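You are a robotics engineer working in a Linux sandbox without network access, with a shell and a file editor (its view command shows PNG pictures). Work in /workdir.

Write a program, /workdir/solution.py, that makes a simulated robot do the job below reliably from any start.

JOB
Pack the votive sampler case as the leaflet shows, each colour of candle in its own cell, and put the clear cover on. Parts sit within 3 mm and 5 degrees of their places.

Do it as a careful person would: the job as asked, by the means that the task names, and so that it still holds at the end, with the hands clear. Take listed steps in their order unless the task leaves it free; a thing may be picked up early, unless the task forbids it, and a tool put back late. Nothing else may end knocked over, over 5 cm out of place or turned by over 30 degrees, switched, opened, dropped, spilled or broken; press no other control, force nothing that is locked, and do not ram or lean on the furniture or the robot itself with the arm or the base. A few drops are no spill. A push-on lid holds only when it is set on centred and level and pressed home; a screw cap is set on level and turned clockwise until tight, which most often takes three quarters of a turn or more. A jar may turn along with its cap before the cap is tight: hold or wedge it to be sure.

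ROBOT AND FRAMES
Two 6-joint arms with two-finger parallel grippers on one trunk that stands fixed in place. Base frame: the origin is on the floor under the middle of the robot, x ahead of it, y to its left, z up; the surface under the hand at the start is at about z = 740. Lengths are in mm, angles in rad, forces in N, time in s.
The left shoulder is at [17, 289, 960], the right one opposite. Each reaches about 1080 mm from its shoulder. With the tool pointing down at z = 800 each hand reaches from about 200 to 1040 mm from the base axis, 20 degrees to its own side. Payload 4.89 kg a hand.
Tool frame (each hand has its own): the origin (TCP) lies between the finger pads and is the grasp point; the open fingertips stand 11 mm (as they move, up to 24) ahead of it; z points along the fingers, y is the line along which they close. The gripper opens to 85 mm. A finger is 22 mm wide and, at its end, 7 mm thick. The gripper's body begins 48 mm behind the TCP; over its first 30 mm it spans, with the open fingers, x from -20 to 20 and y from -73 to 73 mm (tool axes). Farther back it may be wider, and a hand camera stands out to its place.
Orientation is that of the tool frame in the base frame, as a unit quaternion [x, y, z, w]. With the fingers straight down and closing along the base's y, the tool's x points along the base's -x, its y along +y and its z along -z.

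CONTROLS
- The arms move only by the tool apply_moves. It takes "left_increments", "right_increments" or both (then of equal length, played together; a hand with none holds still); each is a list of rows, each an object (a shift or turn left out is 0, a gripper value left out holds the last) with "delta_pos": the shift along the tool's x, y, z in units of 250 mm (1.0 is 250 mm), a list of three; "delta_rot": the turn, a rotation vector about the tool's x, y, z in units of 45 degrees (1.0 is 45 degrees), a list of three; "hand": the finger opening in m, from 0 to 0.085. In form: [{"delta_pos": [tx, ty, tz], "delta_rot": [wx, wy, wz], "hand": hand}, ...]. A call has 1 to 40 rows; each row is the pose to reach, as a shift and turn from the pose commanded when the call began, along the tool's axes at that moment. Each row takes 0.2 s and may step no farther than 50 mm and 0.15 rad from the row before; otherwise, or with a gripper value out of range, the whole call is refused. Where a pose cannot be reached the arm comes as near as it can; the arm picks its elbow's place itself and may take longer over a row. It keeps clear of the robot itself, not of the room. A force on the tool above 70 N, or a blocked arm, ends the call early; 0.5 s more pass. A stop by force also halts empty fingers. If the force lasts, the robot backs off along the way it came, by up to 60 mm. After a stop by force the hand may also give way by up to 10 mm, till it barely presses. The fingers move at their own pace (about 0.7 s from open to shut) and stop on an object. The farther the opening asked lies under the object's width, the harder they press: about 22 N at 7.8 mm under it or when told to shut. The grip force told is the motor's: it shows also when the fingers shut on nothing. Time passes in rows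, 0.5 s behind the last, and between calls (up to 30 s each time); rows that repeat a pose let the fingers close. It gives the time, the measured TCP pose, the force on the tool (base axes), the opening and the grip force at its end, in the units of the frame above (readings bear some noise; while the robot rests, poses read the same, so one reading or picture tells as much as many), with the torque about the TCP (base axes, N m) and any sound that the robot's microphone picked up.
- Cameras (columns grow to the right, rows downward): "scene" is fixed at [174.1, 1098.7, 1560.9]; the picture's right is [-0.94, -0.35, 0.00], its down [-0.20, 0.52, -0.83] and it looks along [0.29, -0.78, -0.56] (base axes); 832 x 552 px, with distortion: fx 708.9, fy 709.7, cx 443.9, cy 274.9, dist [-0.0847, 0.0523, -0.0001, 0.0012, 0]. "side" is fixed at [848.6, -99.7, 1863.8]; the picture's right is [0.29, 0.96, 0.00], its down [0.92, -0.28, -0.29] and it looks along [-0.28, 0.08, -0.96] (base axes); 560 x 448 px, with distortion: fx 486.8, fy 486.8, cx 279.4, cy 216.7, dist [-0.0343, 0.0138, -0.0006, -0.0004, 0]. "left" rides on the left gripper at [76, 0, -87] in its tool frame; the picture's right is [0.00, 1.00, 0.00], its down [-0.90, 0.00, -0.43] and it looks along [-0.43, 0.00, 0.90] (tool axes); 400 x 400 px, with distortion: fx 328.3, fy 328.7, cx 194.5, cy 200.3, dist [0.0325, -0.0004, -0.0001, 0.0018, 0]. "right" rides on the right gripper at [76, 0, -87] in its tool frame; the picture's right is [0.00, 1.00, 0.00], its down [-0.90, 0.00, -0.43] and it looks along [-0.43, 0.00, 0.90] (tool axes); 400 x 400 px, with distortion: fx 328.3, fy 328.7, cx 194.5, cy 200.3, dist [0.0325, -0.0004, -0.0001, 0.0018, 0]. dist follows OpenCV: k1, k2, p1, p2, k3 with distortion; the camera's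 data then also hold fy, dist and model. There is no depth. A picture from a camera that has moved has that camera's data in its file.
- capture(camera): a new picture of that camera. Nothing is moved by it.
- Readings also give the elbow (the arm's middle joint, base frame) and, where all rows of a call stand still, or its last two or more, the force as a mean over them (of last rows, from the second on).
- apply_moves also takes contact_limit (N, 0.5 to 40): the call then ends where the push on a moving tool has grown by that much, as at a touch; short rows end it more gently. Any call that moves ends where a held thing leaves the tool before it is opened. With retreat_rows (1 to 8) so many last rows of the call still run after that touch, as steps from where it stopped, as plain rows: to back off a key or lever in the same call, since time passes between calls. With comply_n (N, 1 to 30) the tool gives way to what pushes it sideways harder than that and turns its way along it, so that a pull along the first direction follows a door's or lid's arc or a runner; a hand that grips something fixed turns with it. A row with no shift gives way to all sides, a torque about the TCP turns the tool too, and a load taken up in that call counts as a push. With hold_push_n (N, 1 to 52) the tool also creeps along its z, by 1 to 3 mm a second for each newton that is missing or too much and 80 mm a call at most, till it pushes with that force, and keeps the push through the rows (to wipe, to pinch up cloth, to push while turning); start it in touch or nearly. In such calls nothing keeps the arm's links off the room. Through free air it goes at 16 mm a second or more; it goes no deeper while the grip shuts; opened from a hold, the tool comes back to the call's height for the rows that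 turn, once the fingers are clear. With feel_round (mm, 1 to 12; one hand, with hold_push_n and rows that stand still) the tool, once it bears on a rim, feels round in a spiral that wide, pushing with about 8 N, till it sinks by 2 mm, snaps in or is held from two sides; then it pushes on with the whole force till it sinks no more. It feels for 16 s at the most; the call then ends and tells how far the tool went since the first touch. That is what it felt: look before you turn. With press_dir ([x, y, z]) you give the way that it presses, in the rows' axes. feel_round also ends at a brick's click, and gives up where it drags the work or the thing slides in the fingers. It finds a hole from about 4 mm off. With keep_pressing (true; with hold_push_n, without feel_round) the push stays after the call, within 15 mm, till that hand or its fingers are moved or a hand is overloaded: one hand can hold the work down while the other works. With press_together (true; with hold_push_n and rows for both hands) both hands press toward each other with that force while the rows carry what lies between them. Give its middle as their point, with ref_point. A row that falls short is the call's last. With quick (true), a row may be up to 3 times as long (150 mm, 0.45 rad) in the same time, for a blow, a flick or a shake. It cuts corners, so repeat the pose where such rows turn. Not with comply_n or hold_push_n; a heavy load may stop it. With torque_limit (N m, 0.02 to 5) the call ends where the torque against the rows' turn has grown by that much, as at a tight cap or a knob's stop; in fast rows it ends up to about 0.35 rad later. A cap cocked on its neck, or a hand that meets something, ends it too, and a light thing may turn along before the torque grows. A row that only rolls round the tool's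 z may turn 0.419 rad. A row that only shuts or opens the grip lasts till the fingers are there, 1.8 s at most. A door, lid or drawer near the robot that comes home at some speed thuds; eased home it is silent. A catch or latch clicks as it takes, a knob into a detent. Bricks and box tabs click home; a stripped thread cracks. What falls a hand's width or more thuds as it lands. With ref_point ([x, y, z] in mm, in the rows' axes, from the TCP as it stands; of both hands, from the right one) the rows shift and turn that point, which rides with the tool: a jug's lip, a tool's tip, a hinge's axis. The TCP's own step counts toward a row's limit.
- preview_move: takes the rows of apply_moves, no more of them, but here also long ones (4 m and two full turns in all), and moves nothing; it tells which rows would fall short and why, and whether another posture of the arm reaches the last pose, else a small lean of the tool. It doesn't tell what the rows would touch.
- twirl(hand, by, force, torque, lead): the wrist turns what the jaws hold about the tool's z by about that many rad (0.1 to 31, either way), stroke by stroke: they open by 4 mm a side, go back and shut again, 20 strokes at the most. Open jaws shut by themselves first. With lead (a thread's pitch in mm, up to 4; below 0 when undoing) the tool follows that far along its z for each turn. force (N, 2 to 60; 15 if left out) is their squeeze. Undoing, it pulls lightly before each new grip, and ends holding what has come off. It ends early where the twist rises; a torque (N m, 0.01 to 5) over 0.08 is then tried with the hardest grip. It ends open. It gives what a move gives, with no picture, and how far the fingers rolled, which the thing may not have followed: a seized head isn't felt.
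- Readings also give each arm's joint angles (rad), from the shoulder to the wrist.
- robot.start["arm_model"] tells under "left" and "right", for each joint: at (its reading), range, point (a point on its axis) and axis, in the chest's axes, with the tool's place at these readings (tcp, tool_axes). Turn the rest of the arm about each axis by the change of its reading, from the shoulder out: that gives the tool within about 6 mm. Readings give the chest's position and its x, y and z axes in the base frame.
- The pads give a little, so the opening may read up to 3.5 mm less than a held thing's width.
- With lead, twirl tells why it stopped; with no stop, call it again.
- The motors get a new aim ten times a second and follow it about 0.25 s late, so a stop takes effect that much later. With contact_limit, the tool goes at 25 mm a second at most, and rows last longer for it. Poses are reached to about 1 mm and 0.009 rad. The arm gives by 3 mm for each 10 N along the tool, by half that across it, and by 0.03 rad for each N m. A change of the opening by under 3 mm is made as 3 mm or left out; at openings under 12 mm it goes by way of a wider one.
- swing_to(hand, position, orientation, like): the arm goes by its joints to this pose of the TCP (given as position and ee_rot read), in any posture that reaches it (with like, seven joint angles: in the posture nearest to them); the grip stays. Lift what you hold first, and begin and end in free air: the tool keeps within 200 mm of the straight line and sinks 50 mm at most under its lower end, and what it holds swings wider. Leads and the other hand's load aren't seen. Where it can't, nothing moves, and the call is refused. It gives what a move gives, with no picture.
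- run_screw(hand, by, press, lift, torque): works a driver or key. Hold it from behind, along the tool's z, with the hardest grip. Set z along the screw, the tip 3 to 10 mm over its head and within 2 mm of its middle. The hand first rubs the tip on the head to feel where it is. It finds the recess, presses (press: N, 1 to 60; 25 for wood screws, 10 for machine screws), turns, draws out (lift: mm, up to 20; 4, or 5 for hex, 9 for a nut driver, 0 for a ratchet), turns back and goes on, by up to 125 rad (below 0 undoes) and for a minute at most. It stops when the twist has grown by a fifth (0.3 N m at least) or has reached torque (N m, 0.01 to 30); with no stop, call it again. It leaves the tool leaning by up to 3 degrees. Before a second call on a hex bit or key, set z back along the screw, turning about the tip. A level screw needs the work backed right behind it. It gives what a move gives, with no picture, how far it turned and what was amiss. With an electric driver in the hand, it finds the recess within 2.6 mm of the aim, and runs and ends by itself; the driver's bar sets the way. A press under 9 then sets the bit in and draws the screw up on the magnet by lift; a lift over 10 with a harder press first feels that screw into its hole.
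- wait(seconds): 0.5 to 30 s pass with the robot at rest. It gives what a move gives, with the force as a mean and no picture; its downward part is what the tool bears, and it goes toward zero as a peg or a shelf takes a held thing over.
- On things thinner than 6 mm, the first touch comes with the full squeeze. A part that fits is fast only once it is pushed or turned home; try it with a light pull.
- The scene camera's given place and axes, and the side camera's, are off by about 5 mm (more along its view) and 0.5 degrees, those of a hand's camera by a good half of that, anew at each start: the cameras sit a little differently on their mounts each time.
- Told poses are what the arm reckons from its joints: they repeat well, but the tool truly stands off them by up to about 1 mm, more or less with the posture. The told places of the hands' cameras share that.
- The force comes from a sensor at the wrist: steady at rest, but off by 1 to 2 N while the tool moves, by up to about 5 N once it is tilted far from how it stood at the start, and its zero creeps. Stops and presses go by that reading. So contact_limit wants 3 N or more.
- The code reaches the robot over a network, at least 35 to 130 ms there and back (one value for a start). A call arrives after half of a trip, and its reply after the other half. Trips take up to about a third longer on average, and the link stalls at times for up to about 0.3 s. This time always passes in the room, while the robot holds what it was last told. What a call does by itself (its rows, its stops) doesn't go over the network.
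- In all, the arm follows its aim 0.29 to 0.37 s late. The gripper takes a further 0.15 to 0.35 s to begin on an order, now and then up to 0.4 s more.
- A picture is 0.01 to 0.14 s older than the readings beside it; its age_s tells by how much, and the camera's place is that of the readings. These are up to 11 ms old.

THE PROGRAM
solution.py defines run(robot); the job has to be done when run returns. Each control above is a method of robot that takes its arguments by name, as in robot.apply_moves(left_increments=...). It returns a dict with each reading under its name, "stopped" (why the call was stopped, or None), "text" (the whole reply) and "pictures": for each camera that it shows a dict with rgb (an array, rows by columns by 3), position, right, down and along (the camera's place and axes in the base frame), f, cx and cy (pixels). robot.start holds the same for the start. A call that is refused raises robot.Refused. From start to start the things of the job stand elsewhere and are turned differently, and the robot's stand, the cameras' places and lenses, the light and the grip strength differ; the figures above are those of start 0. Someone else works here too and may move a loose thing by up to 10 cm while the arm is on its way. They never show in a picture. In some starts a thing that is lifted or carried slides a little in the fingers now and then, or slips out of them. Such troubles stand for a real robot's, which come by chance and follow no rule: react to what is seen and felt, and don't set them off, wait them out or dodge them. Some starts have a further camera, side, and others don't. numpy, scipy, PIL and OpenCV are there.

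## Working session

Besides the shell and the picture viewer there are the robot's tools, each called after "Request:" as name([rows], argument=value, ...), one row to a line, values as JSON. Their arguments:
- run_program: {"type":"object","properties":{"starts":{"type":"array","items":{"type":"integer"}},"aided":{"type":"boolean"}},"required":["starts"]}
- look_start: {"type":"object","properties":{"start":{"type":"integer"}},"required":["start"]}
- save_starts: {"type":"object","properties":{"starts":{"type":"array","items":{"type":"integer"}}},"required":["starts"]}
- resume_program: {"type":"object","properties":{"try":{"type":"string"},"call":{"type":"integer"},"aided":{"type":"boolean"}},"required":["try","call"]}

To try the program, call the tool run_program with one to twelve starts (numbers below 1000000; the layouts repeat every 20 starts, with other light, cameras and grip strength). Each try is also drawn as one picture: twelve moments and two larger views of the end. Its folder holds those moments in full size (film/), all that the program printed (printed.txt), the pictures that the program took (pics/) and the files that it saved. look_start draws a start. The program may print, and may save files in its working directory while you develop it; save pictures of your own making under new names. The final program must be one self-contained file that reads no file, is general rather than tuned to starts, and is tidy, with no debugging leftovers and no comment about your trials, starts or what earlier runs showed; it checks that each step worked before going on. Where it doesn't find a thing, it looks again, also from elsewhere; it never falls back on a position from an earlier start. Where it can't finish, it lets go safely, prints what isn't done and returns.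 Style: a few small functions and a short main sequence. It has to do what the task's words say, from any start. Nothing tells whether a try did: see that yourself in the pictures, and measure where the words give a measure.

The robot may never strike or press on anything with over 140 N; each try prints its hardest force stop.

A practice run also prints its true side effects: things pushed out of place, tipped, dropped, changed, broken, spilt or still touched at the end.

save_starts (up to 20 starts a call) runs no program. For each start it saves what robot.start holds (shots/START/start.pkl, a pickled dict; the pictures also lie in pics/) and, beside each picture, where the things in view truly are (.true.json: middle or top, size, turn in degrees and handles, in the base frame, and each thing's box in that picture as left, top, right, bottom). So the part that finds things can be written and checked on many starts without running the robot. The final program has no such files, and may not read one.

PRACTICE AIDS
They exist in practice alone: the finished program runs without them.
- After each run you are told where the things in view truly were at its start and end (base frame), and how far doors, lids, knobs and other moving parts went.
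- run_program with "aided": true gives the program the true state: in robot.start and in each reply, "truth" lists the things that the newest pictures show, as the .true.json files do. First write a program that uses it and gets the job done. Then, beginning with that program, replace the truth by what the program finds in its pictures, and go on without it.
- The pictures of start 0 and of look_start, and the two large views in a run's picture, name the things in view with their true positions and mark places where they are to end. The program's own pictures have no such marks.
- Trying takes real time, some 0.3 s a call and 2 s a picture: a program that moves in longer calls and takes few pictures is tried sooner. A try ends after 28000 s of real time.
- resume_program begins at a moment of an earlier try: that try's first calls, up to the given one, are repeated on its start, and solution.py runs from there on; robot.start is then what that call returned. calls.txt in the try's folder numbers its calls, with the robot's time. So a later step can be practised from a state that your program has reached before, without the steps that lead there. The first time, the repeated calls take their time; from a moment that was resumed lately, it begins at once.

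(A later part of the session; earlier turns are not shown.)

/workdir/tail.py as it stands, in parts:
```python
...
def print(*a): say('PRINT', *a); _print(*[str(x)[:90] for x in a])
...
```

```bash
cd /workdir; sed -n 1,330p solution.py
```

```text
"""Packs the votive sampler case: dividers, glasses, candles, match jar and clear cover.

Lengths are in mm, angles in rad.  A pose is (x, y, z, yaw, pitch, roll) in the base frame and
places the middle of a thing's underside.  Everything is found with the two hand cameras.
"""
import warnings
from collections import namedtuple
from contextlib import suppress
from functools import cached_property
from itertools import product

import cv2
import numpy as np
from scipy import ndimage
from scipy.spatial.transform import Rotation

warnings.filterwarnings('ignore', 'Gimbal lock')

TABLE = 740.0
UP = np.array([0.0, 0.0, 1.0])


# ---------------------------------------------------------------- geometry

def wrap(angle, period=2 * np.pi):
    return (angle + period / 2) % period - period / 2


def heading(yaw):
    return np.array([np.cos(yaw), np.sin(yaw), 0.0])


def pose(x, y, z, yaw=0.0, pitch=0.0):
    return np.array([x, y, z, yaw, pitch, 0.0])


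def axes(at):
    return Rotation.from_euler('ZYX', at[3:6]).as_matrix()


def place(points, at):
    """Points of a thing's own frame, in the base frame."""
    return np.asarray(points, float) @ axes(at).T + at[:3]


def local(points, at):
    return (np.asarray(points, float) - at[:3]) @ axes(at)


def absolute(at, frame):
    """A pose given in a frame, in the base frame."""
    return np.r_[place(at[:3], frame), Rotation.from_matrix(axes(frame) @ axes(at)).as_euler('ZYX')]


def relative(at, frame):
    return np.r_[local(at[:3], frame), Rotation.from_matrix(axes(frame).T @ axes(at)).as_euler('ZYX')]


def raised(at, height):
    return at + pose(0, 0, height)


def backed(at, distance):
    """The pose moved along its own z."""
    return absolute(pose(0, 0, distance), at)


def tilt(at):
    return np.arccos(np.cos(at[4]) * np.cos(at[5]))


def corners(xs, ys, zs):
    return np.array([(x, y, z) for x in xs for y in ys for z in zs], float)


def box(x, y, *zs):
    return corners((-x, x), (-y, y), zs)


def rings(*levels):
    return np.array([heading(a) * r + UP * z for r, z in levels for a in np.arange(36) * np.pi / 18])


def outside(points, half):
    """Level distance of points from a centred disc (half = [radius]) or rectangle; negative within."""
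    if len(half) == 1:
        return np.hypot(points[..., 0], points[..., 1]) - half[0]
    return (np.abs(points[..., :2]) - half).max(-1)


def fingertip(opening):
    """How far the fingertips stand ahead of the TCP."""
    return np.interp(opening, (20, 37, 46, 60, 85), (24, 22.6, 21.4, 18.8, 11))


def fingers(opening):
    """Convex pieces of the fingers in the hand's frame: from the TCP, x away from the camera and z toward the wrist."""
    gap, tip = opening / 2, -fingertip(opening)
    pad = corners((-11, 0, 11), (gap, gap + 7), (tip, tip + 38))
    link = np.vstack([corners((-8, 8), (gap + 7, gap + 11), (tip + 10,)), corners((-16, 16), (gap + 3, gap + 24), (tip + 50,))])
    knuckle = np.vstack([corners((-10, 10), (gap + 20, gap + 42), (tip + 36,)), corners((-20, 20), (gap + 3, 78), (48,))])
    return [part * (1, side, 1) for part in (pad, link, knuckle) for side in (1, -1)]


# ---------------------------------------------------------------- the things

# half, height: the room it takes up.  width: between the fingers.  grip: where the fingertips go, along it and above
# its underside.  outlines: convex pieces that show in a picture, the whole first, each with the mix of View.channels
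# in which it exceeds its surroundings (None: any edge will do).  presses: points on its top for pressing it home.
# mark: points that tell its top from its bottom, with the mix in which they exceed their match at the other end.
Kind = namedtuple('Kind', 'half height width grip outlines presses mark', defaults=[(), ()])
DARK, PALE, BLUISH, BROWN = (-.6, -.6, -.3, 0), (.7, .7, 0, 0), (-.5, 0, .5, 1), (0, 0, 0, -1)
CANDLE = Kind((18.5,), 46, 37, (0, 36.5), [(rings((17, 0), (18.5, 45.5)), None), (rings((18.5, 45.5)), None)])
TINTS = {'red': (.88, .39, -.38), 'orange': (.35, -.43, -.11), 'yellow': (-.12, -.76, .16), 'green': (-.81, -.24, -.25),
         'blue': (-.72, .90, -.12), 'purple': (.22, 1.1, -.25), 'white': (-.20, .20, .40), 'glass': (-.21, .27, .05)}
KINDS = {
    **{colour: CANDLE for colour in TINTS},
    'glass': Kind((23,), 40, 46, (0, 30.5), [(rings((23, 0), (23, 40)), None), (rings((23, 40)), None)],
                  mark=(corners((-10, 0, 10), (-8, 0, 8), (39,)), BROWN)),
    'jar': Kind((20.5,), 64, 41, (0, 33), [(rings((20.5, 0), (20.5, 47), (15.8, 64)), None),
                                           (rings((20.5, 47), (15.8, 64)), None), (rings((15.8, 64)), None)]),
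    'long divider': Kind((116, 1.5), 28, 3, (-37, 13), [(box(116, 1.5, 0, 28), PALE)], (-88, 88),
                         (corners((-59, 0, 59), (1.5,), (18, 21, 24)), DARK)),
    'short divider': Kind((57, 1.5), 28, 3, (22, 13), [(box(57, 1.5, 0, 28), PALE)], (-30, 30),
                          (corners((0,), (1.5,), (4, 7, 10)), DARK)),
    'cover': Kind((127, 68), 93, 14, (0, 75), [(np.vstack([box(17, 6, 71), box(19, 7, 93)]), DARK),
                                                 (box(19, 7, 93), None)], (0,)),
    'case': Kind((126.5, 67.5), 34, 0, (), [(np.vstack([box(126.5, 67.5, 0, 5), box(121.5, 62.5, 34)]), BLUISH),
                                            (box(116.5, 57.5, 34), DARK)]),
    'rack': Kind((126, 52), 6, 0, (), [(box(126, 52, 0, 6), BLUISH)]),
    'rail': Kind((45, 7.5), 9, 0, (), []),
}
LOOKALIKES = {'white': 'glass', 'long divider': 'short divider'}
RACK_SLOTS = {'long divider': [(0, 40), (0, -40)], 'short divider': [(0, 40), (0, -40), (66, 0), (-66, 0)]}

# The leaflet's steps: each part with its seat in the case (x to the right, y to the back).
COLOURS = ('red', 'orange', 'yellow', 'green', 'blue', 'purple', 'white')
CELLS = [(x, y) for y in (29.5, -29.5) for x in (-88.5, -29.5, 29.5, 88.5)]
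STEPS = [('long divider', pose(0, 0, 5)),
         *[('short divider', pose(x, 0, 5, np.pi / 2)) for x in (-59, 0, 59)],
         *[('glass', pose(*cell, 5)) for cell in CELLS[:7]],
         *[(colour, pose(*cell, 10)) for colour, cell in zip(COLOURS, CELLS)],
         ('jar', pose(*CELLS[7], 5)),
         ('cover', pose(0, 0, 5))]


# ---------------------------------------------------------------- pictures

def sample(image, uv):
    uv = np.asarray(uv, np.float32)
    values = cv2.remap(image, uv.reshape(-1, uv.shape[-2], 2), None, cv2.INTER_LINEAR)
    return values.reshape(uv.shape[:-1] + image.shape[2:])


def ramp(value, low, high):
    return np.clip((value - low) / (high - low), 0, 1).astype(np.float32)


class View:
    """A hand camera's picture.  The mount corrects the camera's told place: a shift (mm) and a turn (1/200 rad)."""

    def __init__(self, picture, mount, hand, opening):
        self.picture, self.mount = picture, mount
        self.blocked = [place(part, hand) for part in fingers(opening)]
        self.rgb = picture['rgb'].astype(np.float32)
        self.told = np.array([picture[k] for k in ('right', 'down', 'along')])
        self.eye = np.array(picture['position'])

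    def project(self, points, correction=0):
        mount = self.mount + correction
        turn = cv2.Rodrigues(mount[3:] / 200)[0] @ self.told
        q = (points - (self.eye + mount[:3] @ self.told)) @ turn.T
        x, y = (q[..., k] / np.maximum(q[..., 2], 1) for k in (0, 1))
        k1, k2, p1, p2, _ = self.picture['dist']
        r = np.minimum(x * x + y * y, 2)
        g = 1 + k1 * r + k2 * r * r
        u = x * g + 2 * p1 * x * y + p2 * r
        v = y * g + 2 * p2 * x * y + p1 * r
        u, v = u + 2 * p2 * x * x, v + 2 * p1 * y * y
        return np.stack([self.picture['cx'] + self.picture['f'] * u, self.picture['cy'] + self.picture['fy'] * v], -1)

    def clear(self, margin=5):
        """1 where the picture shows the room; 0 at its border and where the fingers or their load block the view."""
        mask = np.pad(np.ones(np.subtract(self.rgb.shape[:2], 8), np.float32), 4)
        for points in self.blocked:
            hull = cv2.convexHull(np.clip(self.project(points), -3000, 3000).astype(np.int32))
            cv2.fillConvexPoly(mask, hull, 0)
            cv2.polylines(mask, [hull], True, 0, margin)
        return mask

    @cached_property
    def tint(self):
        """Log red/green, log blue/green and log brightness, each less that of the table top."""
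        log = np.log(cv2.GaussianBlur(self.rgb, (0, 0), .8) + 6)
        tint = np.dstack([log[..., 0] - log[..., 1], log[..., 2] - log[..., 1], log.mean(2)])
        wood = (tint[..., 0] > .1) & (tint[..., 0] < .5) & (tint[..., 1] < -.22) & (tint[..., 1] > -.6)
        if wood.sum() < 2000:
            return tint - np.float32((.29, -.36, 4.6))
        wood &= tint[..., 2] > np.percentile(tint[wood, 2], 90) - .6
        return tint - np.median(tint[wood], 0)

    @cached_property
    def channels(self):
        """Red, green, blue, and a blueness that shadows leave alone."""
        return np.dstack([self.rgb, 100 * self.tint[..., 1]])

    def likeness(self, name):
        """How much each pixel looks like that thing, from 0 to 1."""
        red, blue, light = np.moveaxis(self.tint, 2, 0)
        if name == 'table':
            return ramp(np.hypot(red, blue), .26, .18) * ramp(light, -.9, -.7)
        if name == 'case':
            return ramp(light, -.25, -.6) * ramp(red, -.3, -.15) * ramp(blue, .06, .14)
        if name == 'rack':
            return ramp(light, -.1, -.4) * ramp(blue - red, .6, .9)
        if name == 'cover':
            return ramp(light - cv2.blur(light, (61, 61)), -.1, -.3) * ramp(red, -.15, -.05) * ramp(red, .6, .4)
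        if name in RACK_SLOTS:
            return ramp(light, -.1, .35) * ramp(np.hypot(red + .06, blue - .04), .2, .1)
        if name == 'jar':
            detail = np.abs(light - cv2.GaussianBlur(light, (0, 0), 2))
            return ramp(cv2.GaussianBlur(detail, (0, 0), 2), .012, .035) * ramp(np.hypot(red, blue), .65, .45)
        want = np.float32(TINTS[name])
        size = np.hypot(*want[:2])
        along = (red * want[0] + blue * want[1]) / size ** 2
        across = np.abs(red * want[1] - blue * want[0]) / size
        darkest = .15 if name == 'white' else want[2] - .4
        return (ramp(along, .3, .7) * ramp(along, 2.4, 1.8) * ramp(across, .12 + .25 * size, .06 + .12 * size)
                * ramp(light, darkest - .2, darkest))


# ---------------------------------------------------------------- finding things roughly

STEP = 3.0
GRID = np.dstack(np.meshgrid(np.arange(220, 1250, STEP), np.arange(-820, 700, STEP), [0.0]))


def plan_view(views, name, *heights):
    """How much the views agree that a place has the thing's look at all these heights: -0.5 to 0.5."""
    total, weights = -2e-4, 1e-3
    for view in views:
        like, clear = view.likeness(name), view.clear(margin=11)
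        layers = [view.project(GRID + UP * (TABLE + h)) for h in heights]
        steep = (view.eye[2] - TABLE) / np.linalg.norm(GRID + UP * TABLE - view.eye, axis=2)
        weight = np.min([sample(clear, uv) for uv in layers], 0) * steep ** 4
        total = total + weight * (np.min([sample(like, uv) for uv in layers], 0) - .5)
        weights = weights + weight
    return np.float32(total / weights)


def spot(views, name, allowed=1, edge=0, before=()):
    """Likely places of a thing, as (score, pose), best first, leaving out what the views from before show too.

    A divider is sought lying flat, or standing with its upper edge at the height given.
    """
    kind = KINDS[name]
    half, heights = {'case': ((121.5, 62.5), (5, 34)), 'rack': (kind.half, (5,)), 'cover': ((19, 7), (71, 92)),
                     'jar': (kind.half, (10, 40))}.get(name, (kind.half, (3, kind.height - 3)))
    if name in RACK_SLOTS:
        half, heights = ((half[0], 2), (edge,)) if edge else ((half[0], 14), (5,))
    seen, band = plan_view(views, name, *heights) - plan_view(before, name, *heights), min(14, half[-1] * .6 + 3)
    span = np.arange(-int((sum(half) + band) / STEP), int((sum(half) + band) / STEP) + 1) * STEP
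    patch = np.dstack(np.meshgrid(span, span, [0.0]))
    yaws = np.arange(0, np.pi, .06) if len(half) == 2 else [0.0]
    scores = []
    for yaw in yaws:
        gap = outside(local(patch, pose(0, 0, 0, yaw)), half)
        inner, outer = (gap < 0) & (gap > -band), (gap > 1.5) & (gap < band)
        scores.append(cv2.filter2D(seen, -1, inner / inner.sum() - outer / outer.sum(), borderType=cv2.BORDER_CONSTANT))
    best, turn = np.max(scores, 0) * allowed, np.take(yaws, np.argmax(scores, 0))
    peaks = (best == ndimage.maximum_filter(best, int(2.6 * half[0] / STEP))) & (best > .1)
    found = [(score, pose(x, y, TABLE, yaw)) for score, (x, y, _), yaw in zip(best[peaks], GRID[peaks], turn[peaks])]
    return sorted(found, key=lambda f: -f[0])


# ---------------------------------------------------------------- measuring things by their outlines

def outline(view, hull, state):
    """Points along a hull's outline (own frame), with their pixels and outward normals in the picture."""
    def pixels(points):
        return view.project(place(points, state[:6]), state[6:])

    ring = hull[cv2.convexHull(pixels(hull).astype(np.float32), returnPoints=False)[:, 0]]
    sides = np.roll(ring, -1, 0) - ring
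    counts = np.maximum(2, 60 * np.linalg.norm(sides, axis=1) / np.linalg.norm(view.eye - state[:3])).astype(int)
    along = np.concatenate([(np.arange(n) + 1) / (n + 1) for n in counts])[:, None]
    sides = np.repeat(sides, counts, 0)
    points = np.repeat(ring, counts, 0) + along * sides
    tangent = pixels(points + sides * 1e-3) - pixels(points)
    return points, pixels(points), tangent[:, ::-1] * (1, -1) / (np.linalg.norm(tangent, axis=1)[:, None] + 1e-9)


def edges(view, uv, normals, reach, contrast):
    """For each pixel, the best edge along its normal, and whether there is one."""
    offsets = np.arange(-reach - 3, reach + 3.1, .5)
    line = uv[:, None] + offsets[:, None] * normals[:, None]
    profile = np.mean([sample(view.channels, line + k * normals[:, None, ::-1] * (1, -1)) for k in (-1, 0, 1)], 0)
    fall = -2 * ndimage.gaussian_filter1d(profile, 1.6, axis=1, order=1)
    strength = np.linalg.norm(fall[..., :3], axis=2) if contrast is None else fall @ contrast
    peaks = strength * (strength == ndimage.maximum_filter1d(strength, 3, axis=1)) * (np.abs(offsets) <= reach)
    best = np.clip((peaks * np.exp(-(offsets / reach) ** 2)).argmax(1), 1, len(offsets) - 2)
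    rows = np.arange(len(uv))
    a, b, c = (strength[rows, best + k] for k in (-1, 0, 1))
    offset = offsets[best] + .25 * np.clip((a - c) / np.minimum(a - 2 * b + c, -1e-6), -2, 2)
    return uv + offset[:, None] * normals, peaks[rows, best] > 2


def fit(views, name, guess, slack, reaches=(10, 6, 4, 2.5, 2), mount_slack=np.zeros(6)):
    """Fits a pose to the edges in the views; slack says how far each figure may stray from the guess.

    Returns the pose, the share of the outline that lies on edges, and a correction of the camera's mount.
    """
    start, scale = np.r_[guess, np.zeros(6)], np.r_[slack, mount_slack]
    steps, state = np.diag(scale)[scale > 0], start.copy()
    masks = [view.clear() for view in views]
    for reach in reaches:
        matches, shown = [], 0
        for view, mask in zip(views, masks):
            for hull, contrast in KINDS[name].outlines[:1 if reach > 3 else None]:
                points, uv, normals = outline(view, hull, state)
                target, found = edges(view, uv, normals, reach, contrast)
                free = sample(mask, uv) > .99
                found &= free & (sample(mask, target) > .99)
                matches.append((view, points[found], target[found], normals[found]))
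                shown += free.sum()

        def misses(x):
            return np.concatenate([((v.project(place(p, x[:6]), x[6:]) - t) * n).sum(1) for v, p, t, n in matches])

        for _ in range(4):
```

```bash
cd /workdir; sed -n 330,660p solution.py
```

```text
        for _ in range(4):
            miss = misses(state)
            slope = np.array([(misses(state + step * 1e-3) - miss) * 1e3 for step in steps])
            weighted = slope / (miss ** 2 + (.25 * reach) ** 2)
            strayed = (state - start)[scale > 0] / scale[scale > 0]
            state = state - np.linalg.solve(weighted @ slope.T + np.eye(len(steps)), weighted @ miss + strayed) @ steps
    return state[:6], (np.abs(misses(state)) < 1).sum() / max(shown, 40), state[6:]


LEVEL, PROPPED = (8, 8, 0, .2, 0, 0), (12, 12, 10, .1, .2, .2)


def sliding(slack):
    """The slack of a thing that rests on a known level."""
    return slack, slack, 0, .008 * slack, 0, 0


def measure(views, name, guess, slack):
    """The best fit from the guess and from places round it, as (pose, share of the outline on edges)."""
    best = guess, 0
    for shift in (0, *[1.3 * slack[0] * heading(k * np.pi / 3) for k in range(6)]):
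        at, share, _ = fit(views, name, np.r_[guess[:3] + shift, guess[3:]], slack)
        best = max(best, (at, share), key=lambda found: found[1])
        if share > .75:
            break
    return best


def sight(views, name, guess, slack=sliding(4)):
    """A fit to those of many views that show the place best, as (pose, share of the outline on edges)."""
    def remoteness(view):
        return np.linalg.norm(view.eye + (100, 0, 0) - guess[:3]) - 500 * sample(view.clear(), view.project(guess[None, :3]))[0]

    return fit(sorted(views, key=remoteness)[:4], name, guess, slack, (8, 5, 3, 2))[:2]


def on_side(name, at):
    """The pose of a thing that lies on its side with its middle over that place."""
    return backed(at + (0, 0, KINDS[name].half[-1], 0, 0, np.pi / 2), -KINDS[name].height / 2)


def wrong_end(views, kind, at):
    """How strongly the thing's mark shows at its other end instead."""
    def strength(points):
        return np.mean([sample(view.channels, view.project(place(points, at))) @ kind.mark[1] for view in views])

    return max(0, strength(kind.mark[0] * (1, 1, -1) + kind.height * UP) - strength(kind.mark[0])) if kind.mark else 0


def newcomers(views, before, name, allowed):
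    """Places where a thing shows that was not there before, best first."""
    found = []
    for edge in (0, 28, 34) if name in RACK_SLOTS else (0,):
        for _, near in spot(views, name, allowed, edge, before)[:6]:
            guess = raised(near, edge - 28) if edge else on_side(name, near) if name in RACK_SLOTS else near
            at, share = sight(views, name, guess, PROPPED)
            found.append((share - sight(before, name, at, sliding(.1))[1], near))
    return [near for _, near in sorted(found, key=lambda f: -f[0])]


def resting(views, name, near, rack):
    """How a thing rests there, upright or on its side and level or propped on something, as (pose, certainty)."""
    kind, found = KINDS[name], []
    turns = np.arange(12) * np.pi / 6 if len(kind.half) == 1 else (0, np.pi) if name in RACK_SLOTS else ()
    upright = pose(*near[:2], TABLE, near[3])
    guesses = [upright, *[on_side(name, upright + pose(0, 0, 0, turn)) for turn in turns]]
    for guess, (slack, doubt) in [*product(guesses, ((LEVEL, 0), (PROPPED, .15))), (raised(upright, 6), (LEVEL, 0))]:
        at, share, _ = fit(views, name, guess, slack, (20, 14, 8, 5, 3, 2))
        thing = Thing(name, at)
        if thing.hull[:, 2].min() > TABLE - 5 and rack.gap(thing.middle) > -1:
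            found.append((at, share - doubt - (tilt(at) > 1) * wrong_end(views, kind, at) / 15))
    return max(found, key=lambda f: f[1])


# ---------------------------------------------------------------- the arms

HOVER = 75


class Setback(Exception):
    """A step didn't go as planned; the job goes on after a new look at the table."""


class Arm:
    """One arm.  Its aims are poses of the hand's frame; with pitch and roll at 0 the fingers point down."""
    FLIP = np.diag([-1.0, 1.0, -1.0])

    def __init__(self, robot, name):
        self.robot, self.name, self.reading = robot, name, robot.start
        self.side = 1 if name == 'left' else -1
        self.shoulder = np.array([60, 420 * self.side, 960])
        self.mount = np.zeros(6)
        self.load = self.hold = None

    def read(self, what):
        return np.array(self.reading[f'{self.name}_{what}'])

    @property
    def tool(self):
        return Rotation.from_quat(self.read('ee_rot')).as_matrix()

    @property
    def at(self):
        return np.r_[self.read('position'), Rotation.from_matrix(self.tool @ self.FLIP).as_euler('ZYX')]

    def azimuth(self, aim):
        x, y, _ = place(242 * UP, aim) - self.shoulder
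        return np.arctan2(y, x) + self.side * np.arcsin(min(1, 134 / np.hypot(x, y)))

    def posture(self, aim):
        """For an aim: by how much it overstretches the arm, the wrist's roll, and points round the wrist."""
        ahead, _, back = axes(aim).T
        wrist, across = place(242 * UP, aim), heading(self.azimuth(aim) + np.pi / 2)
        out = np.cross(across, back) / np.linalg.norm(np.cross(across, back))
        joint = wrist - 100 * out + 134 * self.side * across
        housing = [joint + 51 * self.side * across + 42 * k * out for k in (-1, 1)]
        return (np.linalg.norm(joint - self.shoulder) - 813, np.arctan2(ahead @ np.cross(back, out), ahead @ out),
                np.vstack([wrist + box(45, 45, -45), housing]))

    def within_reach(self, aim):
        return np.r_[aim[:3] - max(0, self.posture(aim)[0]) * heading(self.azimuth(aim)), aim[3:]]

    def play(self, rows, **limits):
        self.reading = self.robot.apply_moves(**{f'{self.name}_increments': rows}, **limits)
        return self.reading['stopped']

    def move(self, *aims, **limits):
        """Goes through the aims, the wrist turning the way its joint allows.  Returns why it stopped early, if it did."""
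        aims = np.array([self.at, *aims])
        aims[:, 3] = [self.azimuth(aim) + wrap(aim[3] - self.azimuth(aim)) for aim in aims]
        path = []
        for a, b in zip(aims, aims[1:]):
            count = 1 + int(max(np.linalg.norm((b - a)[:3]) / (8 if limits else 45), np.abs(b - a)[3:].sum() / .14))
            path += list(np.linspace(a, b, count + 1)[1:])
        path += path[-1:] * 2
        for first in range(0, len(path), 40):
            tcp, tool = self.at[:3], self.tool
            rows = [{'delta_pos': list((aim[:3] - tcp) @ tool / 250),
                     'delta_rot': list(Rotation.from_matrix(tool.T @ axes(aim) @ self.FLIP).as_rotvec() / (np.pi / 4))}
                    for aim in path[first:first + 40]]
            if stopped := self.play(rows, **limits):
                return stopped

    def go(self, *aims):
        """A move through free air, made good where it ends off its aim."""
        aims = [self.within_reach(aim) for aim in aims]
        stopped = self.move(*aims)
        if not stopped and np.linalg.norm((self.at - aims[-1])[:3]) > .7:
            stopped = self.move(aims[-1])
        if stopped:
            raise Setback(f'the {self.name} arm {stopped}')

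    def feel(self, aim, force=5, beyond=0):
        """Goes slowly to the aim, or on beyond it, till it touches.  Returns how far short of the aim it is then."""
        self.move(raised(aim, -beyond), contact_limit=force)
        return local(self.at[:3], aim)[2]

    def ease(self, height):
        """Comes down to that height in short steps, and gives way to whatever pushes the load aside."""
        self.play([{}] * 5)
        rest = self.read('mean force')
        for _ in range(36):
            push = self.read('mean force') - rest
            step = .5 * heading(np.arctan2(push[1], push[0])) if push[2] > 1 else -1.5 * UP
            if self.at[2] < height or self.play([{'delta_pos': list(step @ self.tool / 250)}] * 5):
                return

    def open(self, opening):
        self.play([{'hand': max(0, opening) / 1000}] * 3)

    def spans(self, width):
        return max(1, width - 5) < self.read('opening') < width + 3

    def grip(self, thing, at, width):
        """Shuts the fingers on a thing at that pose.  They centre it and square it up if it stands along them."""
        self.open(width - 10)
        if not self.spans(width):
            raise Setback(f'the fingers missed the {thing.name}')
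        hold = relative(at, self.at)
        self.load, self.hold = thing, hold if tilt(hold) > 1 else hold * (1, 0, 1, 0, 1, 0)

    def aim_for(self, goal):
        """The hand's pose that brings its load to the goal."""
        return absolute(relative(np.zeros(6), self.hold), goal)

    def release(self, level):
        """Lets the load stand on that level, and rises."""
        thing, self.load = self.load, None
        x, y, _, yaw, _, _ = absolute(self.hold, self.at)
        self.open(thing.width + 9)
        thing.at = pose(x, y, level, yaw)
        self.go(raised(self.at, HOVER))

    def look(self):
        return View(self.robot.capture(camera=self.name)['pictures'][self.name], self.mount, self.at, self.read('opening'))

    def look_past_load(self):
        """A picture of the room.  It also tells how the load sits between the fingers, where it may have slid."""
        view, thing, guess = self.look(), self.load, absolute(self.hold, self.at)
        slack = (2, 1, 0, 0, 0, 0) if thing.name in RACK_SLOTS else (.1, .1, 0, 0, 0, 0)
        at, share = measure([view], thing.name, guess, slack)
        if thing.round:
            slid, slid_share = measure([view], thing.name, guess, (4, 4, 6, 0, .1, 0))
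            at, share = (slid, slid_share) if slid_share > max(share + .3, .6) else (at, share)
        if share > .5:
            self.hold = relative(at, self.at) * (1, 1, 1, 0, 1, 0)
        view.blocked.append(place(thing.kind.outlines[0][0], absolute(self.hold, self.at)))
        return view


# ---------------------------------------------------------------- the room

class Thing:
    def __init__(self, name, at):
        self.name, self.kind, self.at = name, KINDS[name], at
        self.round = len(self.kind.half) == 1
        self.packed = False

    @property
    def hull(self):
        return place(self.kind.outlines[0][0], self.at)

    @property
    def middle(self):
        return place(self.kind.height / 2 * UP, self.at)

    @property
    def lying(self):
        return tilt(self.at) > 1

    @property
    def flat(self):
        return self.lying and self.name in RACK_SLOTS

    @property
    def width(self):
        return self.kind.height if self.flat else self.kind.width

    def gap(self, points):
        """How far the points are from the room that it takes up."""
        inside, height = local(points, self.at), self.kind.height
        return np.maximum(outside(inside, self.kind.half), np.abs(inside[..., 2] - height / 2) - height / 2)

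    def grasps(self):
        """Hand poses for gripping it; an upright round thing may be taken from any side, also with the hand leaning."""
        (along, height), ahead = self.kind.grip, fingertip(self.width)
        if self.flat:
            spots = np.linspace(1.3 * abs(along), self.kind.half[0] - 10, 3)
            spans = [place(corners((x,), (0,), (0, self.width)), self.at) for x in (*spots, *-spots)]
            return [pose(*span.mean(0)[:2], max(span[:, 2].min(), TABLE + 1.5) + ahead, self.at[3] + turn)
                    for span, turn in product(spans, (0, np.pi))]
        if self.lying:
            return [pose(*place(14 * UP, self.at)[:2], TABLE + self.width / 2 - 8 + ahead, self.at[3] + turn)
                    for turn in (np.pi / 2, -np.pi / 2)]
        turns, leans = (24, (0, .25, .45, .6)) if self.round else (2, (0,))
        return [backed(absolute(pose(*along * heading(turn)[:2], height - 10 * lean, turn, -lean), self.at), ahead)
                for turn, lean in product(np.arange(turns) * 2 * np.pi / turns, leans)]


class Room:
    """The table top, the walls behind it and to its right, and the leaflet that leans back on its stand."""

    def __init__(self, views):
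        wood = plan_view(views, 'table', 0)
        labels, count = ndimage.label(ndimage.binary_opening(wood > .3, np.ones((9, 9))))
        if not count:
            raise Setback('the table is not to be seen')
        top = GRID[labels == np.bincount(labels[labels > 0]).argmax()]
        self.low, self.high = top.min(0), top.max(0)
        paper = ndimage.uniform_filter(wood * ((GRID >= self.low) & (GRID <= self.high)).all(2), (141, 65))
        self.leaflet = GRID[np.unravel_index(paper.argmin(), paper.shape)] + (-98, 0, TABLE)

    def gap(self, points):
        x, y, z = np.moveaxis(points - self.leaflet, -1, 0)
        return np.min([np.max([.53 * z - .85 * x, np.abs(y) - 212, z - 270], 0),
                       self.high[0] + 8 - points[..., 0], points[..., 1] - self.low[1] + 8], 0)

    def clearance(self, things, points=GRID + UP * TABLE):
        """How far places on the table are from its edge and from everything on it."""
        inland = np.minimum(points - self.low, self.high - points)[..., :2].min(-1)
        return np.min([inland] + [other.gap(points) for other in (self, *things)], 0)

    def lane(self, arm, aim):
        """The place nearest to the aim where the hand can travel and turn with any load."""
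        out = np.array([min(aim[0], self.leaflet[0] - 110), max(aim[1], self.low[1] + 190)]) - arm.shoulder[:2]
        return np.r_[arm.shoulder[:2] + out * min(1, 860 / np.linalg.norm(out)), max(aim[2], 935), aim[3:]]


# ---------------------------------------------------------------- the job

ATTEMPTS = 20
BODY = np.vstack([box(20, 73, 48), corners((-100, -75, -50), (-22, 0, 22), (62,))])
SURVEY = {'left': [(380, 470, 0), (650, 480, 0), (780, 260, 0), (520, 300, 0), (620, 90, 0), (360, 140, 0)],
          'right': [(380, -340, -.9), (650, -340, -.7), (780, -260, 0), (520, -280, 0), (620, -90, 0), (360, -140, 0)]}


class Packer:
    def __init__(self, robot):
        self.arms = [Arm(robot, 'left'), Arm(robot, 'right')]
        self.room = self.case = self.first_views = None
        self.things = []
        self.pinching = False  # stays set when the pinch of a flat divider fails

    def other(self, arm):
        return self.arms[arm is self.arms[0]]

    def nearer(self, at):
        return min(self.arms, key=lambda arm: np.linalg.norm(at[:3] - arm.shoulder))

    def park(self, arm):
        rest = pose(340, 370 * arm.side, 1060)
        if np.linalg.norm((arm.at - rest)[:3]) > 5:
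            arm.go(*[self.room.lane(arm, arm.at)] if self.room else [], rest)

    def travel(self, arm, aim):
        self.park(self.other(arm))
        near = np.linalg.norm((arm.at - aim)[:2]) < 25 and abs(wrap(arm.at[3] - aim[3])) < .2
        arm.go(*[] if near else [self.room.lane(arm, arm.at), self.room.lane(arm, aim)], aim)

    def tour(self, arm, aims):
        """Pictures from high above the table."""
        self.park(self.other(arm))
        if not arm.load:
            arm.open(85)
        views = []
        for aim in aims:
            arm.go(aim)
            views.append(arm.look())
            if arm.load:
                views[-1].blocked.append(place(arm.load.kind.outlines[0][0], absolute(arm.hold, arm.at)))
        return views
```

```bash
cd /workdir; sed -n 660,976p solution.py
```

```text
        return views

    def calibrate(self, arm, views, case):
        """Corrects the camera's mount, so that views of the case from all sides agree."""
        aims = [pose(case[0] + x, case[1], z, arm.azimuth(case) + turn)
                for x, z, turn in ((0, 980, 0), (0, 935, 1.5), (40, 1020, -1.5), (0, 950, -2.8))]
        _, share, correction = fit(views + self.tour(arm, aims), 'case', case, sliding(10), (14, 8, 5, 3, 2, 2),
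                                   mount_slack=(3, 3, 3, 1.2, 1.2, 1.2))
        if share < .6:
            raise Setback('the views of the case disagree')
        arm.mount += correction

    def screened(self, views, thing):
        """The views, with the dividers that stand round the thing masked out."""
        for view in views:
            view.blocked += [t.hull for t in self.things if t.name in RACK_SLOTS and not t.packed and t is not thing]
        return views

    def examine(self, views, thing):
        """Looks closely at a thing that may have fallen, and if need be at other places where it seems to be."""
        name, certainty = thing.name, 0
        others = [t for t in self.things if t is not thing and t.name != ('case' if name == 'cover' else 'rack')]
        allowed = self.room.clearance(others) > thing.kind.half[-1] / 2
        for near in (thing.at, *newcomers(views, self.first_views, name, allowed)[:2]):
            arm = self.nearer(near)
            aims = [pose(*near[:2] - 30 * heading(yaw)[:2], 930 + thing.kind.height, yaw)
                    for yaw in arm.azimuth(near) + (-1.2, 0, 1.2)]
            close = self.screened(self.tour(arm, [self.room.lane(arm, aim) for aim in aims]), thing)
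            thing.at, certainty = max((thing.at, certainty), resting(close, name, near, self.rack), key=lambda f: f[1])
            if certainty > .72:
                return
        if thing.flat and certainty < .62:
            raise Setback(f'the {name} is not to be seen')

    def find(self, views, name, count, known):
        """The likeliest things of that name, besides those known."""
        if name in RACK_SLOTS:
            slots = [absolute(pose(x, y, 6), self.rack.at) for x, y in RACK_SLOTS[name]]
            guesses = [(0, at) for at in slots if all(t.gap(at[:3]) > 12 for t in known if t.name in RACK_SLOTS)]
        else:
            guesses = spot(views, name, self.room.clearance(known) > KINDS[name].half[-1] / 2)[:10]
        found = []
        for score, guess in guesses:
            at, share = sight(views, name, guess)
            rival = sight(views, LOOKALIKES[name], guess)[1] if name in LOOKALIKES else 0
            found.append((score + share - rival, Thing(name, at)))
        if len(found) < count:
            raise Setback(f'the {name} is not to be seen')
        return [thing for _, thing in sorted(found, key=lambda f: -f[0])[:count]]

    def take_stock(self, suspect, shift):
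        """Looks over the whole table for the case and, if the hands are empty, for the parts that are not in it.

        A thing with the suspect's name may have fallen.  The shift moves the places to look from, upward and inward.
        """
        held = any(arm.load for arm in self.arms)
        arms = [arm for arm in self.arms if not (arm.load and arm.load.name == 'cover')]
        tours = {arm: self.tour(arm, [pose(x, y - shift * arm.side, 1080 + shift, yaw) for x, y, yaw in SURVEY[arm.name]])
                 for arm in arms}
        views = sum(tours.values(), [])
        if not self.case:
            self.room, self.first_views = Room(views), views
        case, = self.find(views, 'case', 1, [])
        for arm in arms[::-1]:
            if not arm.mount.any():
                self.calibrate(arm, tours[arm], case.at)
        front = self.case.at[3] if self.case else -np.pi / 2
        case.at[3] = front + wrap(case.at[3] - front, np.pi)
        inside = [t for t in self.things[1:] if self.case.gap(t.at[:3]) < 0 and (t.packed or t.name != 'cover')]
        for thing in inside:
            thing.at = absolute(relative(thing.at, self.case.at), case.at)
        known = [case, *(self.things[1:] if held else inside)]
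        self.case, self.things = case, list(known)
        for name in ('rack', 'cover', *COLOURS, 'glass', 'jar', *RACK_SLOTS):
            if count := ['rack', *(name for name, _ in STEPS)].count(name) - sum(t.name == name for t in self.things):
                self.things += self.find(views, name, count, self.things)
        for thing in self.things[len(known):]:
            if thing.name == suspect and sight(views, suspect, thing.at)[1] < .7:
                self.examine(views, thing)

    @property
    def rack(self):
        return next(thing for thing in self.things if thing.name == 'rack')

    def obstacles(self, thing):
        rails = [Thing('rail', absolute(pose(x, y, 6), self.rack.at)) for x, y in RACK_SLOTS['short divider']]
        return [t for t in self.things if t is not thing] + rails

    def plan(self, arms, aims, thing):
        """The best (arm, aim, opening) of those that reach and keep clear, or None."""
        others = [t for t in self.obstacles(thing) if thing.lying or t.round or t.gap(place(5 * UP, thing.at)) > 0]
        options = []
        for arm, aim, opening in product(arms, aims, thing.width + np.array((20, 9))):
            _, roll, wrist = arm.posture(aim)
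            if abs(roll) < 2.85 and arm.posture(raised(aim, 25))[0] < 0:
                points = np.vstack([place(np.vstack([*fingers(opening)[:4], *fingers(thing.width)[:2], BODY]), aim), wrist])
                gap = min(other.gap(points).min() for other in (self.room, *others))
                cost = (60 * abs(aim[4]) - min(gap, 12) - .6 * opening + abs(wrap(aim[3] - arm.azimuth(aim)))
                        + np.linalg.norm(aim[:3] - arm.shoulder) / 100)
                options += [(cost, arm, aim, opening)] * bool(gap > 1)
        return min(options, key=lambda option: option[0])[1:] if options else None

    def check(self, views, thing, slack=6):
        """Measures a resting thing anew."""
        at, share = measure(self.screened(views, thing), thing.name, thing.at, sliding(slack))
        if share < (.45 if thing.name in ('jar', 'case') else .6):
            raise Setback(f'the {thing.name} is not where it was')
        thing.at = at

    def touch(self, point, yaw):
        """Brings shut fingers down to that point.  Returns the arm."""
        aim = pose(*point + UP * fingertip(0), yaw)
        arm = self.nearer(aim)
        aim[3] = arm.azimuth(aim) + wrap(yaw - arm.azimuth(aim), np.pi)
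        self.travel(arm, raised(aim, HOVER))
        arm.open(0)
        if arm.feel(aim) > 12:
            raise Setback('the fingers met something')
        return arm

    def nudge(self, thing):
        """Frees a flat divider for the fingers.

        If it rests on the rack, it is pushed along beside the rails till it juts out; else it is drawn sideways.
        """
        rack, length = self.rack, thing.kind.half[0]
        x, y, z = local(thing.middle, rack.at)
        if z > 2 and rack.gap(thing.middle) < 40:
            lane, level = (20, 8) if abs(y) < 45 else (63, 2)
            arm = self.touch(place((x - np.sign(x) * (length + 17), np.sign(y) * lane, level), rack.at), rack.at[3])
            way = np.sign(x) * max(rack.kind.half[0] + 36 - abs(x) - length, 36) * heading(rack.at[3])
            arm.move(arm.at + pose(*way), contact_limit=4)
        else:
            others, across = (self.room, *self.obstacles(thing)), 35 * heading(thing.at[3] + np.pi / 2)
            way = max(across, -across, key=lambda way: min(other.gap(thing.middle + 1.5 * way) for other in others))
            arm = self.touch(thing.middle, thing.at[3])
            arm.move(*[arm.at] * 4, arm.at + pose(*way), hold_push_n=6)
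        arm.go(raised(arm.at, HOVER))

    def pick(self, thing):
        """Grips the thing and lifts it.  Returns the arm that holds it."""
        choice = self.plan(self.arms, thing.grasps(), thing)
        if thing.flat and (self.pinching or not choice):
            self.pinching = False
            self.nudge(thing)
            raise Setback(f'the {thing.name} had to be freed')
        if not choice:
            raise Setback(f'there is no way to grip the {thing.name}')
        self.pinching = thing.flat
        arm, aim, opening = choice
        if not thing.lying:
            thing.at = absolute(pose(0, 0, 0, relative(aim, thing.at)[3]), thing.at)
        grasp = relative(aim, thing.at)
        top = local(thing.hull, aim)[:, 2].max() + fingertip(thing.width)
        self.travel(arm, backed(aim, HOVER))
        arm.open(opening)
        for slack, distance in ((6, top + 16), (3, top + 10)):
            self.check([arm.look()], thing, slack)
            arm.go(backed(absolute(grasp, thing.at), distance))
        if arm.feel(absolute(grasp, thing.at), beyond=7 * thing.lying) > 2:
            raise Setback(f'the fingers met something over the {thing.name}')
        arm.grip(thing, thing.at, thing.width)
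        arm.go(raised(arm.at, 30), raised(arm.at, HOVER))
        self.pinching = False
        return arm

    def hand_over(self, giver):
        """Holds out a thing that lay on its side, half upright, for the other hand to take by its top."""
        thing, taker, kind = giver.load, self.other(giver), giver.load.kind
        turn = np.pi / 2 if thing.round else np.pi * (local(np.zeros(3), giver.hold)[0] * kind.grip[0] > 0)
        grasp = pose(*kind.grip[0] * heading(turn)[:2], kind.grip[1] + fingertip(kind.width), turn)
        meetings = [np.array([500, 0, 920, yaw + (giver.side < 0) * np.pi, 0, np.pi / 4]) for yaw in np.linspace(-.6, .6, 7)]
        meeting = min(meetings, key=lambda at: max(2, abs(giver.posture(giver.aim_for(at))[1]),
                                                   abs(taker.posture(absolute(grasp, at))[1])) + abs(np.sin(at[3])) / 9)
        self.travel(giver, giver.aim_for(meeting))
        at = absolute(giver.hold, giver.at)
        aim = absolute(grasp, at)
        taker.open(kind.width + 20)
        taker.go(backed(aim, 160), backed(aim, 30))
        if taker.feel(aim) > 2:
            raise Setback(f'the fingers met something over the {thing.name}')
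        taker.grip(thing, absolute(pose(0, 0, 0, turn), at), kind.width)
        giver.open(thing.width + 20)
        giver.load, thing.at = None, pose(*thing.at[:2], TABLE)
        giver.go(backed(giver.at, HOVER))
        return taker

    def free_place(self, arm):
        """A hand's pose that stands its load on a free part of the table, where it can be gripped again from above."""
        thing, half, others = arm.load, arm.load.kind.half, self.obstacles(arm.load)
        spine, margin = box(half[0] - half[-1], 0, 0), half[-1] + 38
        places, easy = GRID[::8, ::8] + UP * TABLE, (arm.at[:3] + arm.shoulder + (500, -200 * arm.side, 0)) / 2
        for xyz in sorted(places[self.room.clearance(others, places) > margin], key=lambda xyz: np.linalg.norm(xyz - easy)):
            goals = [pose(*xyz, yaw) for yaw in np.arange(-3, 3, .25)]
            aims = [arm.aim_for(goal) for goal in goals if self.room.clearance(others, place(spine, goal)).min() > margin]
            thing.at = pose(*xyz)
            choice, again = self.plan([arm], aims, thing), self.plan([arm], thing.grasps(), thing)
            if choice and again and tilt(again[1]) < .1:
                return choice[1]
        raise Setback(f'there is no room for the {thing.name}')

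    def set_down(self, arm, aim):
        self.travel(arm, raised(aim, HOVER))
        arm.feel(aim, beyond=10)
        arm.release(TABLE)

    def square_up(self, arm, seat):
        """Presses a held divider on the case's wall.  That levels it between the fingers and tells how high it sits."""
        wall = pose(0, 60, 34, seat[3]) if arm.load.name == 'long divider' else pose(119, 0, 34, seat[3])
        aim = arm.aim_for(absolute(wall, self.case.at))
        arm.go(raised(aim, 45))
        arm.hold[2] -= arm.feel(aim, 12, beyond=15)
        arm.go(raised(arm.at, 15))

    def insert(self, arm, seat):
        """Lowers the load into its seat, round things with the fingers in the cell's corners.  Lets go if it went in."""
        thing, case = arm.load, self.case
        seats = [seat + pose(0, 0, 0, k * np.pi / 4) for k in ((1, 3, 5, 7) if thing.round else (0, 4))]
        seat = min(seats, key=lambda s: abs(wrap(s[3] + case.at[3] - arm.azimuth(case.at))))

        def over(height):
            return raised(arm.aim_for(absolute(seat, case.at)), height)

        yaw = seat[3] + case.at[3]
        self.travel(arm, pose(*case.at[:2] - 40 * heading(yaw)[:2], 945, yaw))
        views = [arm.look_past_load()]
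        self.check(views, case)
        if thing.name in RACK_SLOTS:
            self.square_up(arm, seat)
        arm.go(over(HOVER))
        if arm.feel(over(44)) < 2:
            self.check(views + [arm.look_past_load()], case, 1.5)
            arm.go(over(38))
            if thing.name in RACK_SLOTS:
                arm.ease(over(10)[2])
            if arm.feel(over(0), beyond=8) < 8 and arm.spans(thing.width):
                return arm.release(TABLE + seat[2])
        arm.go(raised(arm.at, HOVER))

    def press_home(self, arm, thing, seat):
        """Presses on its top with shut fingers.  Returns whether that lies as low as it should."""
        goal = absolute(seat, self.case.at)
        arm.open(0)
        for _ in range(2):
            heights = []
            for x in thing.kind.presses:
                top = pose(*place((x, 0, thing.kind.height + fingertip(0)), goal), arm.at[3])
                arm.go(raised(top, 36))
                heights.append(arm.feel(top, 12, beyond=6))
                arm.go(raised(top, 36))
            if np.abs(heights).max() < 2.5:
                return True
        return False

    def sits_right(self, arm, thing, seat):
        """Whether a round thing is seen in its seat."""
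        self.check([arm.look()], thing, 2)
        return np.linalg.norm((relative(thing.at, self.case.at) - seat)[:2]) < 2

    def pack(self, name, seat):
        """Brings a thing of that name into its seat, taking it up again if need be."""
        arm = next((arm for arm in self.arms if arm.load), None)
        loose = [t for t in self.things if t.name == name and not t.packed]
        thing = arm.load if arm else min(loose, key=lambda t: self.case.gap(t.at[:3]) + 1000 * t.lying)
        for _ in range(5):
            if not (arm and arm.load):
                arm = self.pick(thing)
            if thing.lying:
                arm = self.hand_over(arm)
            if name in RACK_SLOTS or max(tilt(arm.hold), tilt(thing.at)) < .12:
                self.insert(arm, seat)
            if not arm.load:
                thing.packed = (self.sits_right if thing.round else self.press_home)(arm, thing, seat)
            elif not arm.spans(thing.width):
                raise Setback(f'the {name} has slipped out')
            elif name not in RACK_SLOTS:
                self.set_down(arm, self.free_place(arm))
            if thing.packed:
                return
        raise Setback(f'the {name} does not go into its seat')

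    def back_off(self):
        """Takes the hands clear."""
        for arm in sorted(self.arms, key=lambda arm: bool(arm.load)):
            if arm.load and not arm.spans(arm.load.width):
                arm.load = None
            if arm.at[2] < 1000:
                if not arm.load:
                    arm.open(min(85, arm.read('opening') + 12))
                arm.go(backed(arm.at, HOVER))
            self.park(arm)

    def give_up(self):
        """Puts back what is still held."""
        self.back_off()
        for arm in self.arms:
            if arm.load:
                self.set_down(arm, arm.aim_for(arm.load.at))
        self.back_off()


def run(robot):
    packer, steps = Packer(robot), list(STEPS)
    for attempt in range(ATTEMPTS):
        try:
            packer.back_off()
            if not steps:
                return print('The case is packed and covered.')
            packer.take_stock(suspect=attempt and steps[0][0], shift=15 * (attempt // 2 % 3))
            while steps:
                packer.pack(*steps[0])
                steps.pop(0)
        except (Setback, robot.Refused) as setback:
            print('Setback:', setback)
    with suppress(Setback, robot.Refused):
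        packer.give_up()
    print('Not packed:', ', '.join(name for name, _ in steps) or 'nothing')
```

```bash
cd /workdir; rm -f v/a.png; python3 - <<'E'
import glob,cv2,numpy as np
ims=[]
for s in range(100,112):
    f=sorted(glob.glob(f'runs/033_start{s}/film/11_*.png'))[0]
    im=cv2.imread(f); cv2.putText(im,str(s),(10,390),0,1,(0,0,255),2); ims.append(im)
print(ims[0].shape)
m=np.vstack([np.hstack(ims[i:i+3]) for i in range(0,12,3)])
cv2.imwrite('v/a.png',m)
E
```

```text
(400, 640, 3)
```

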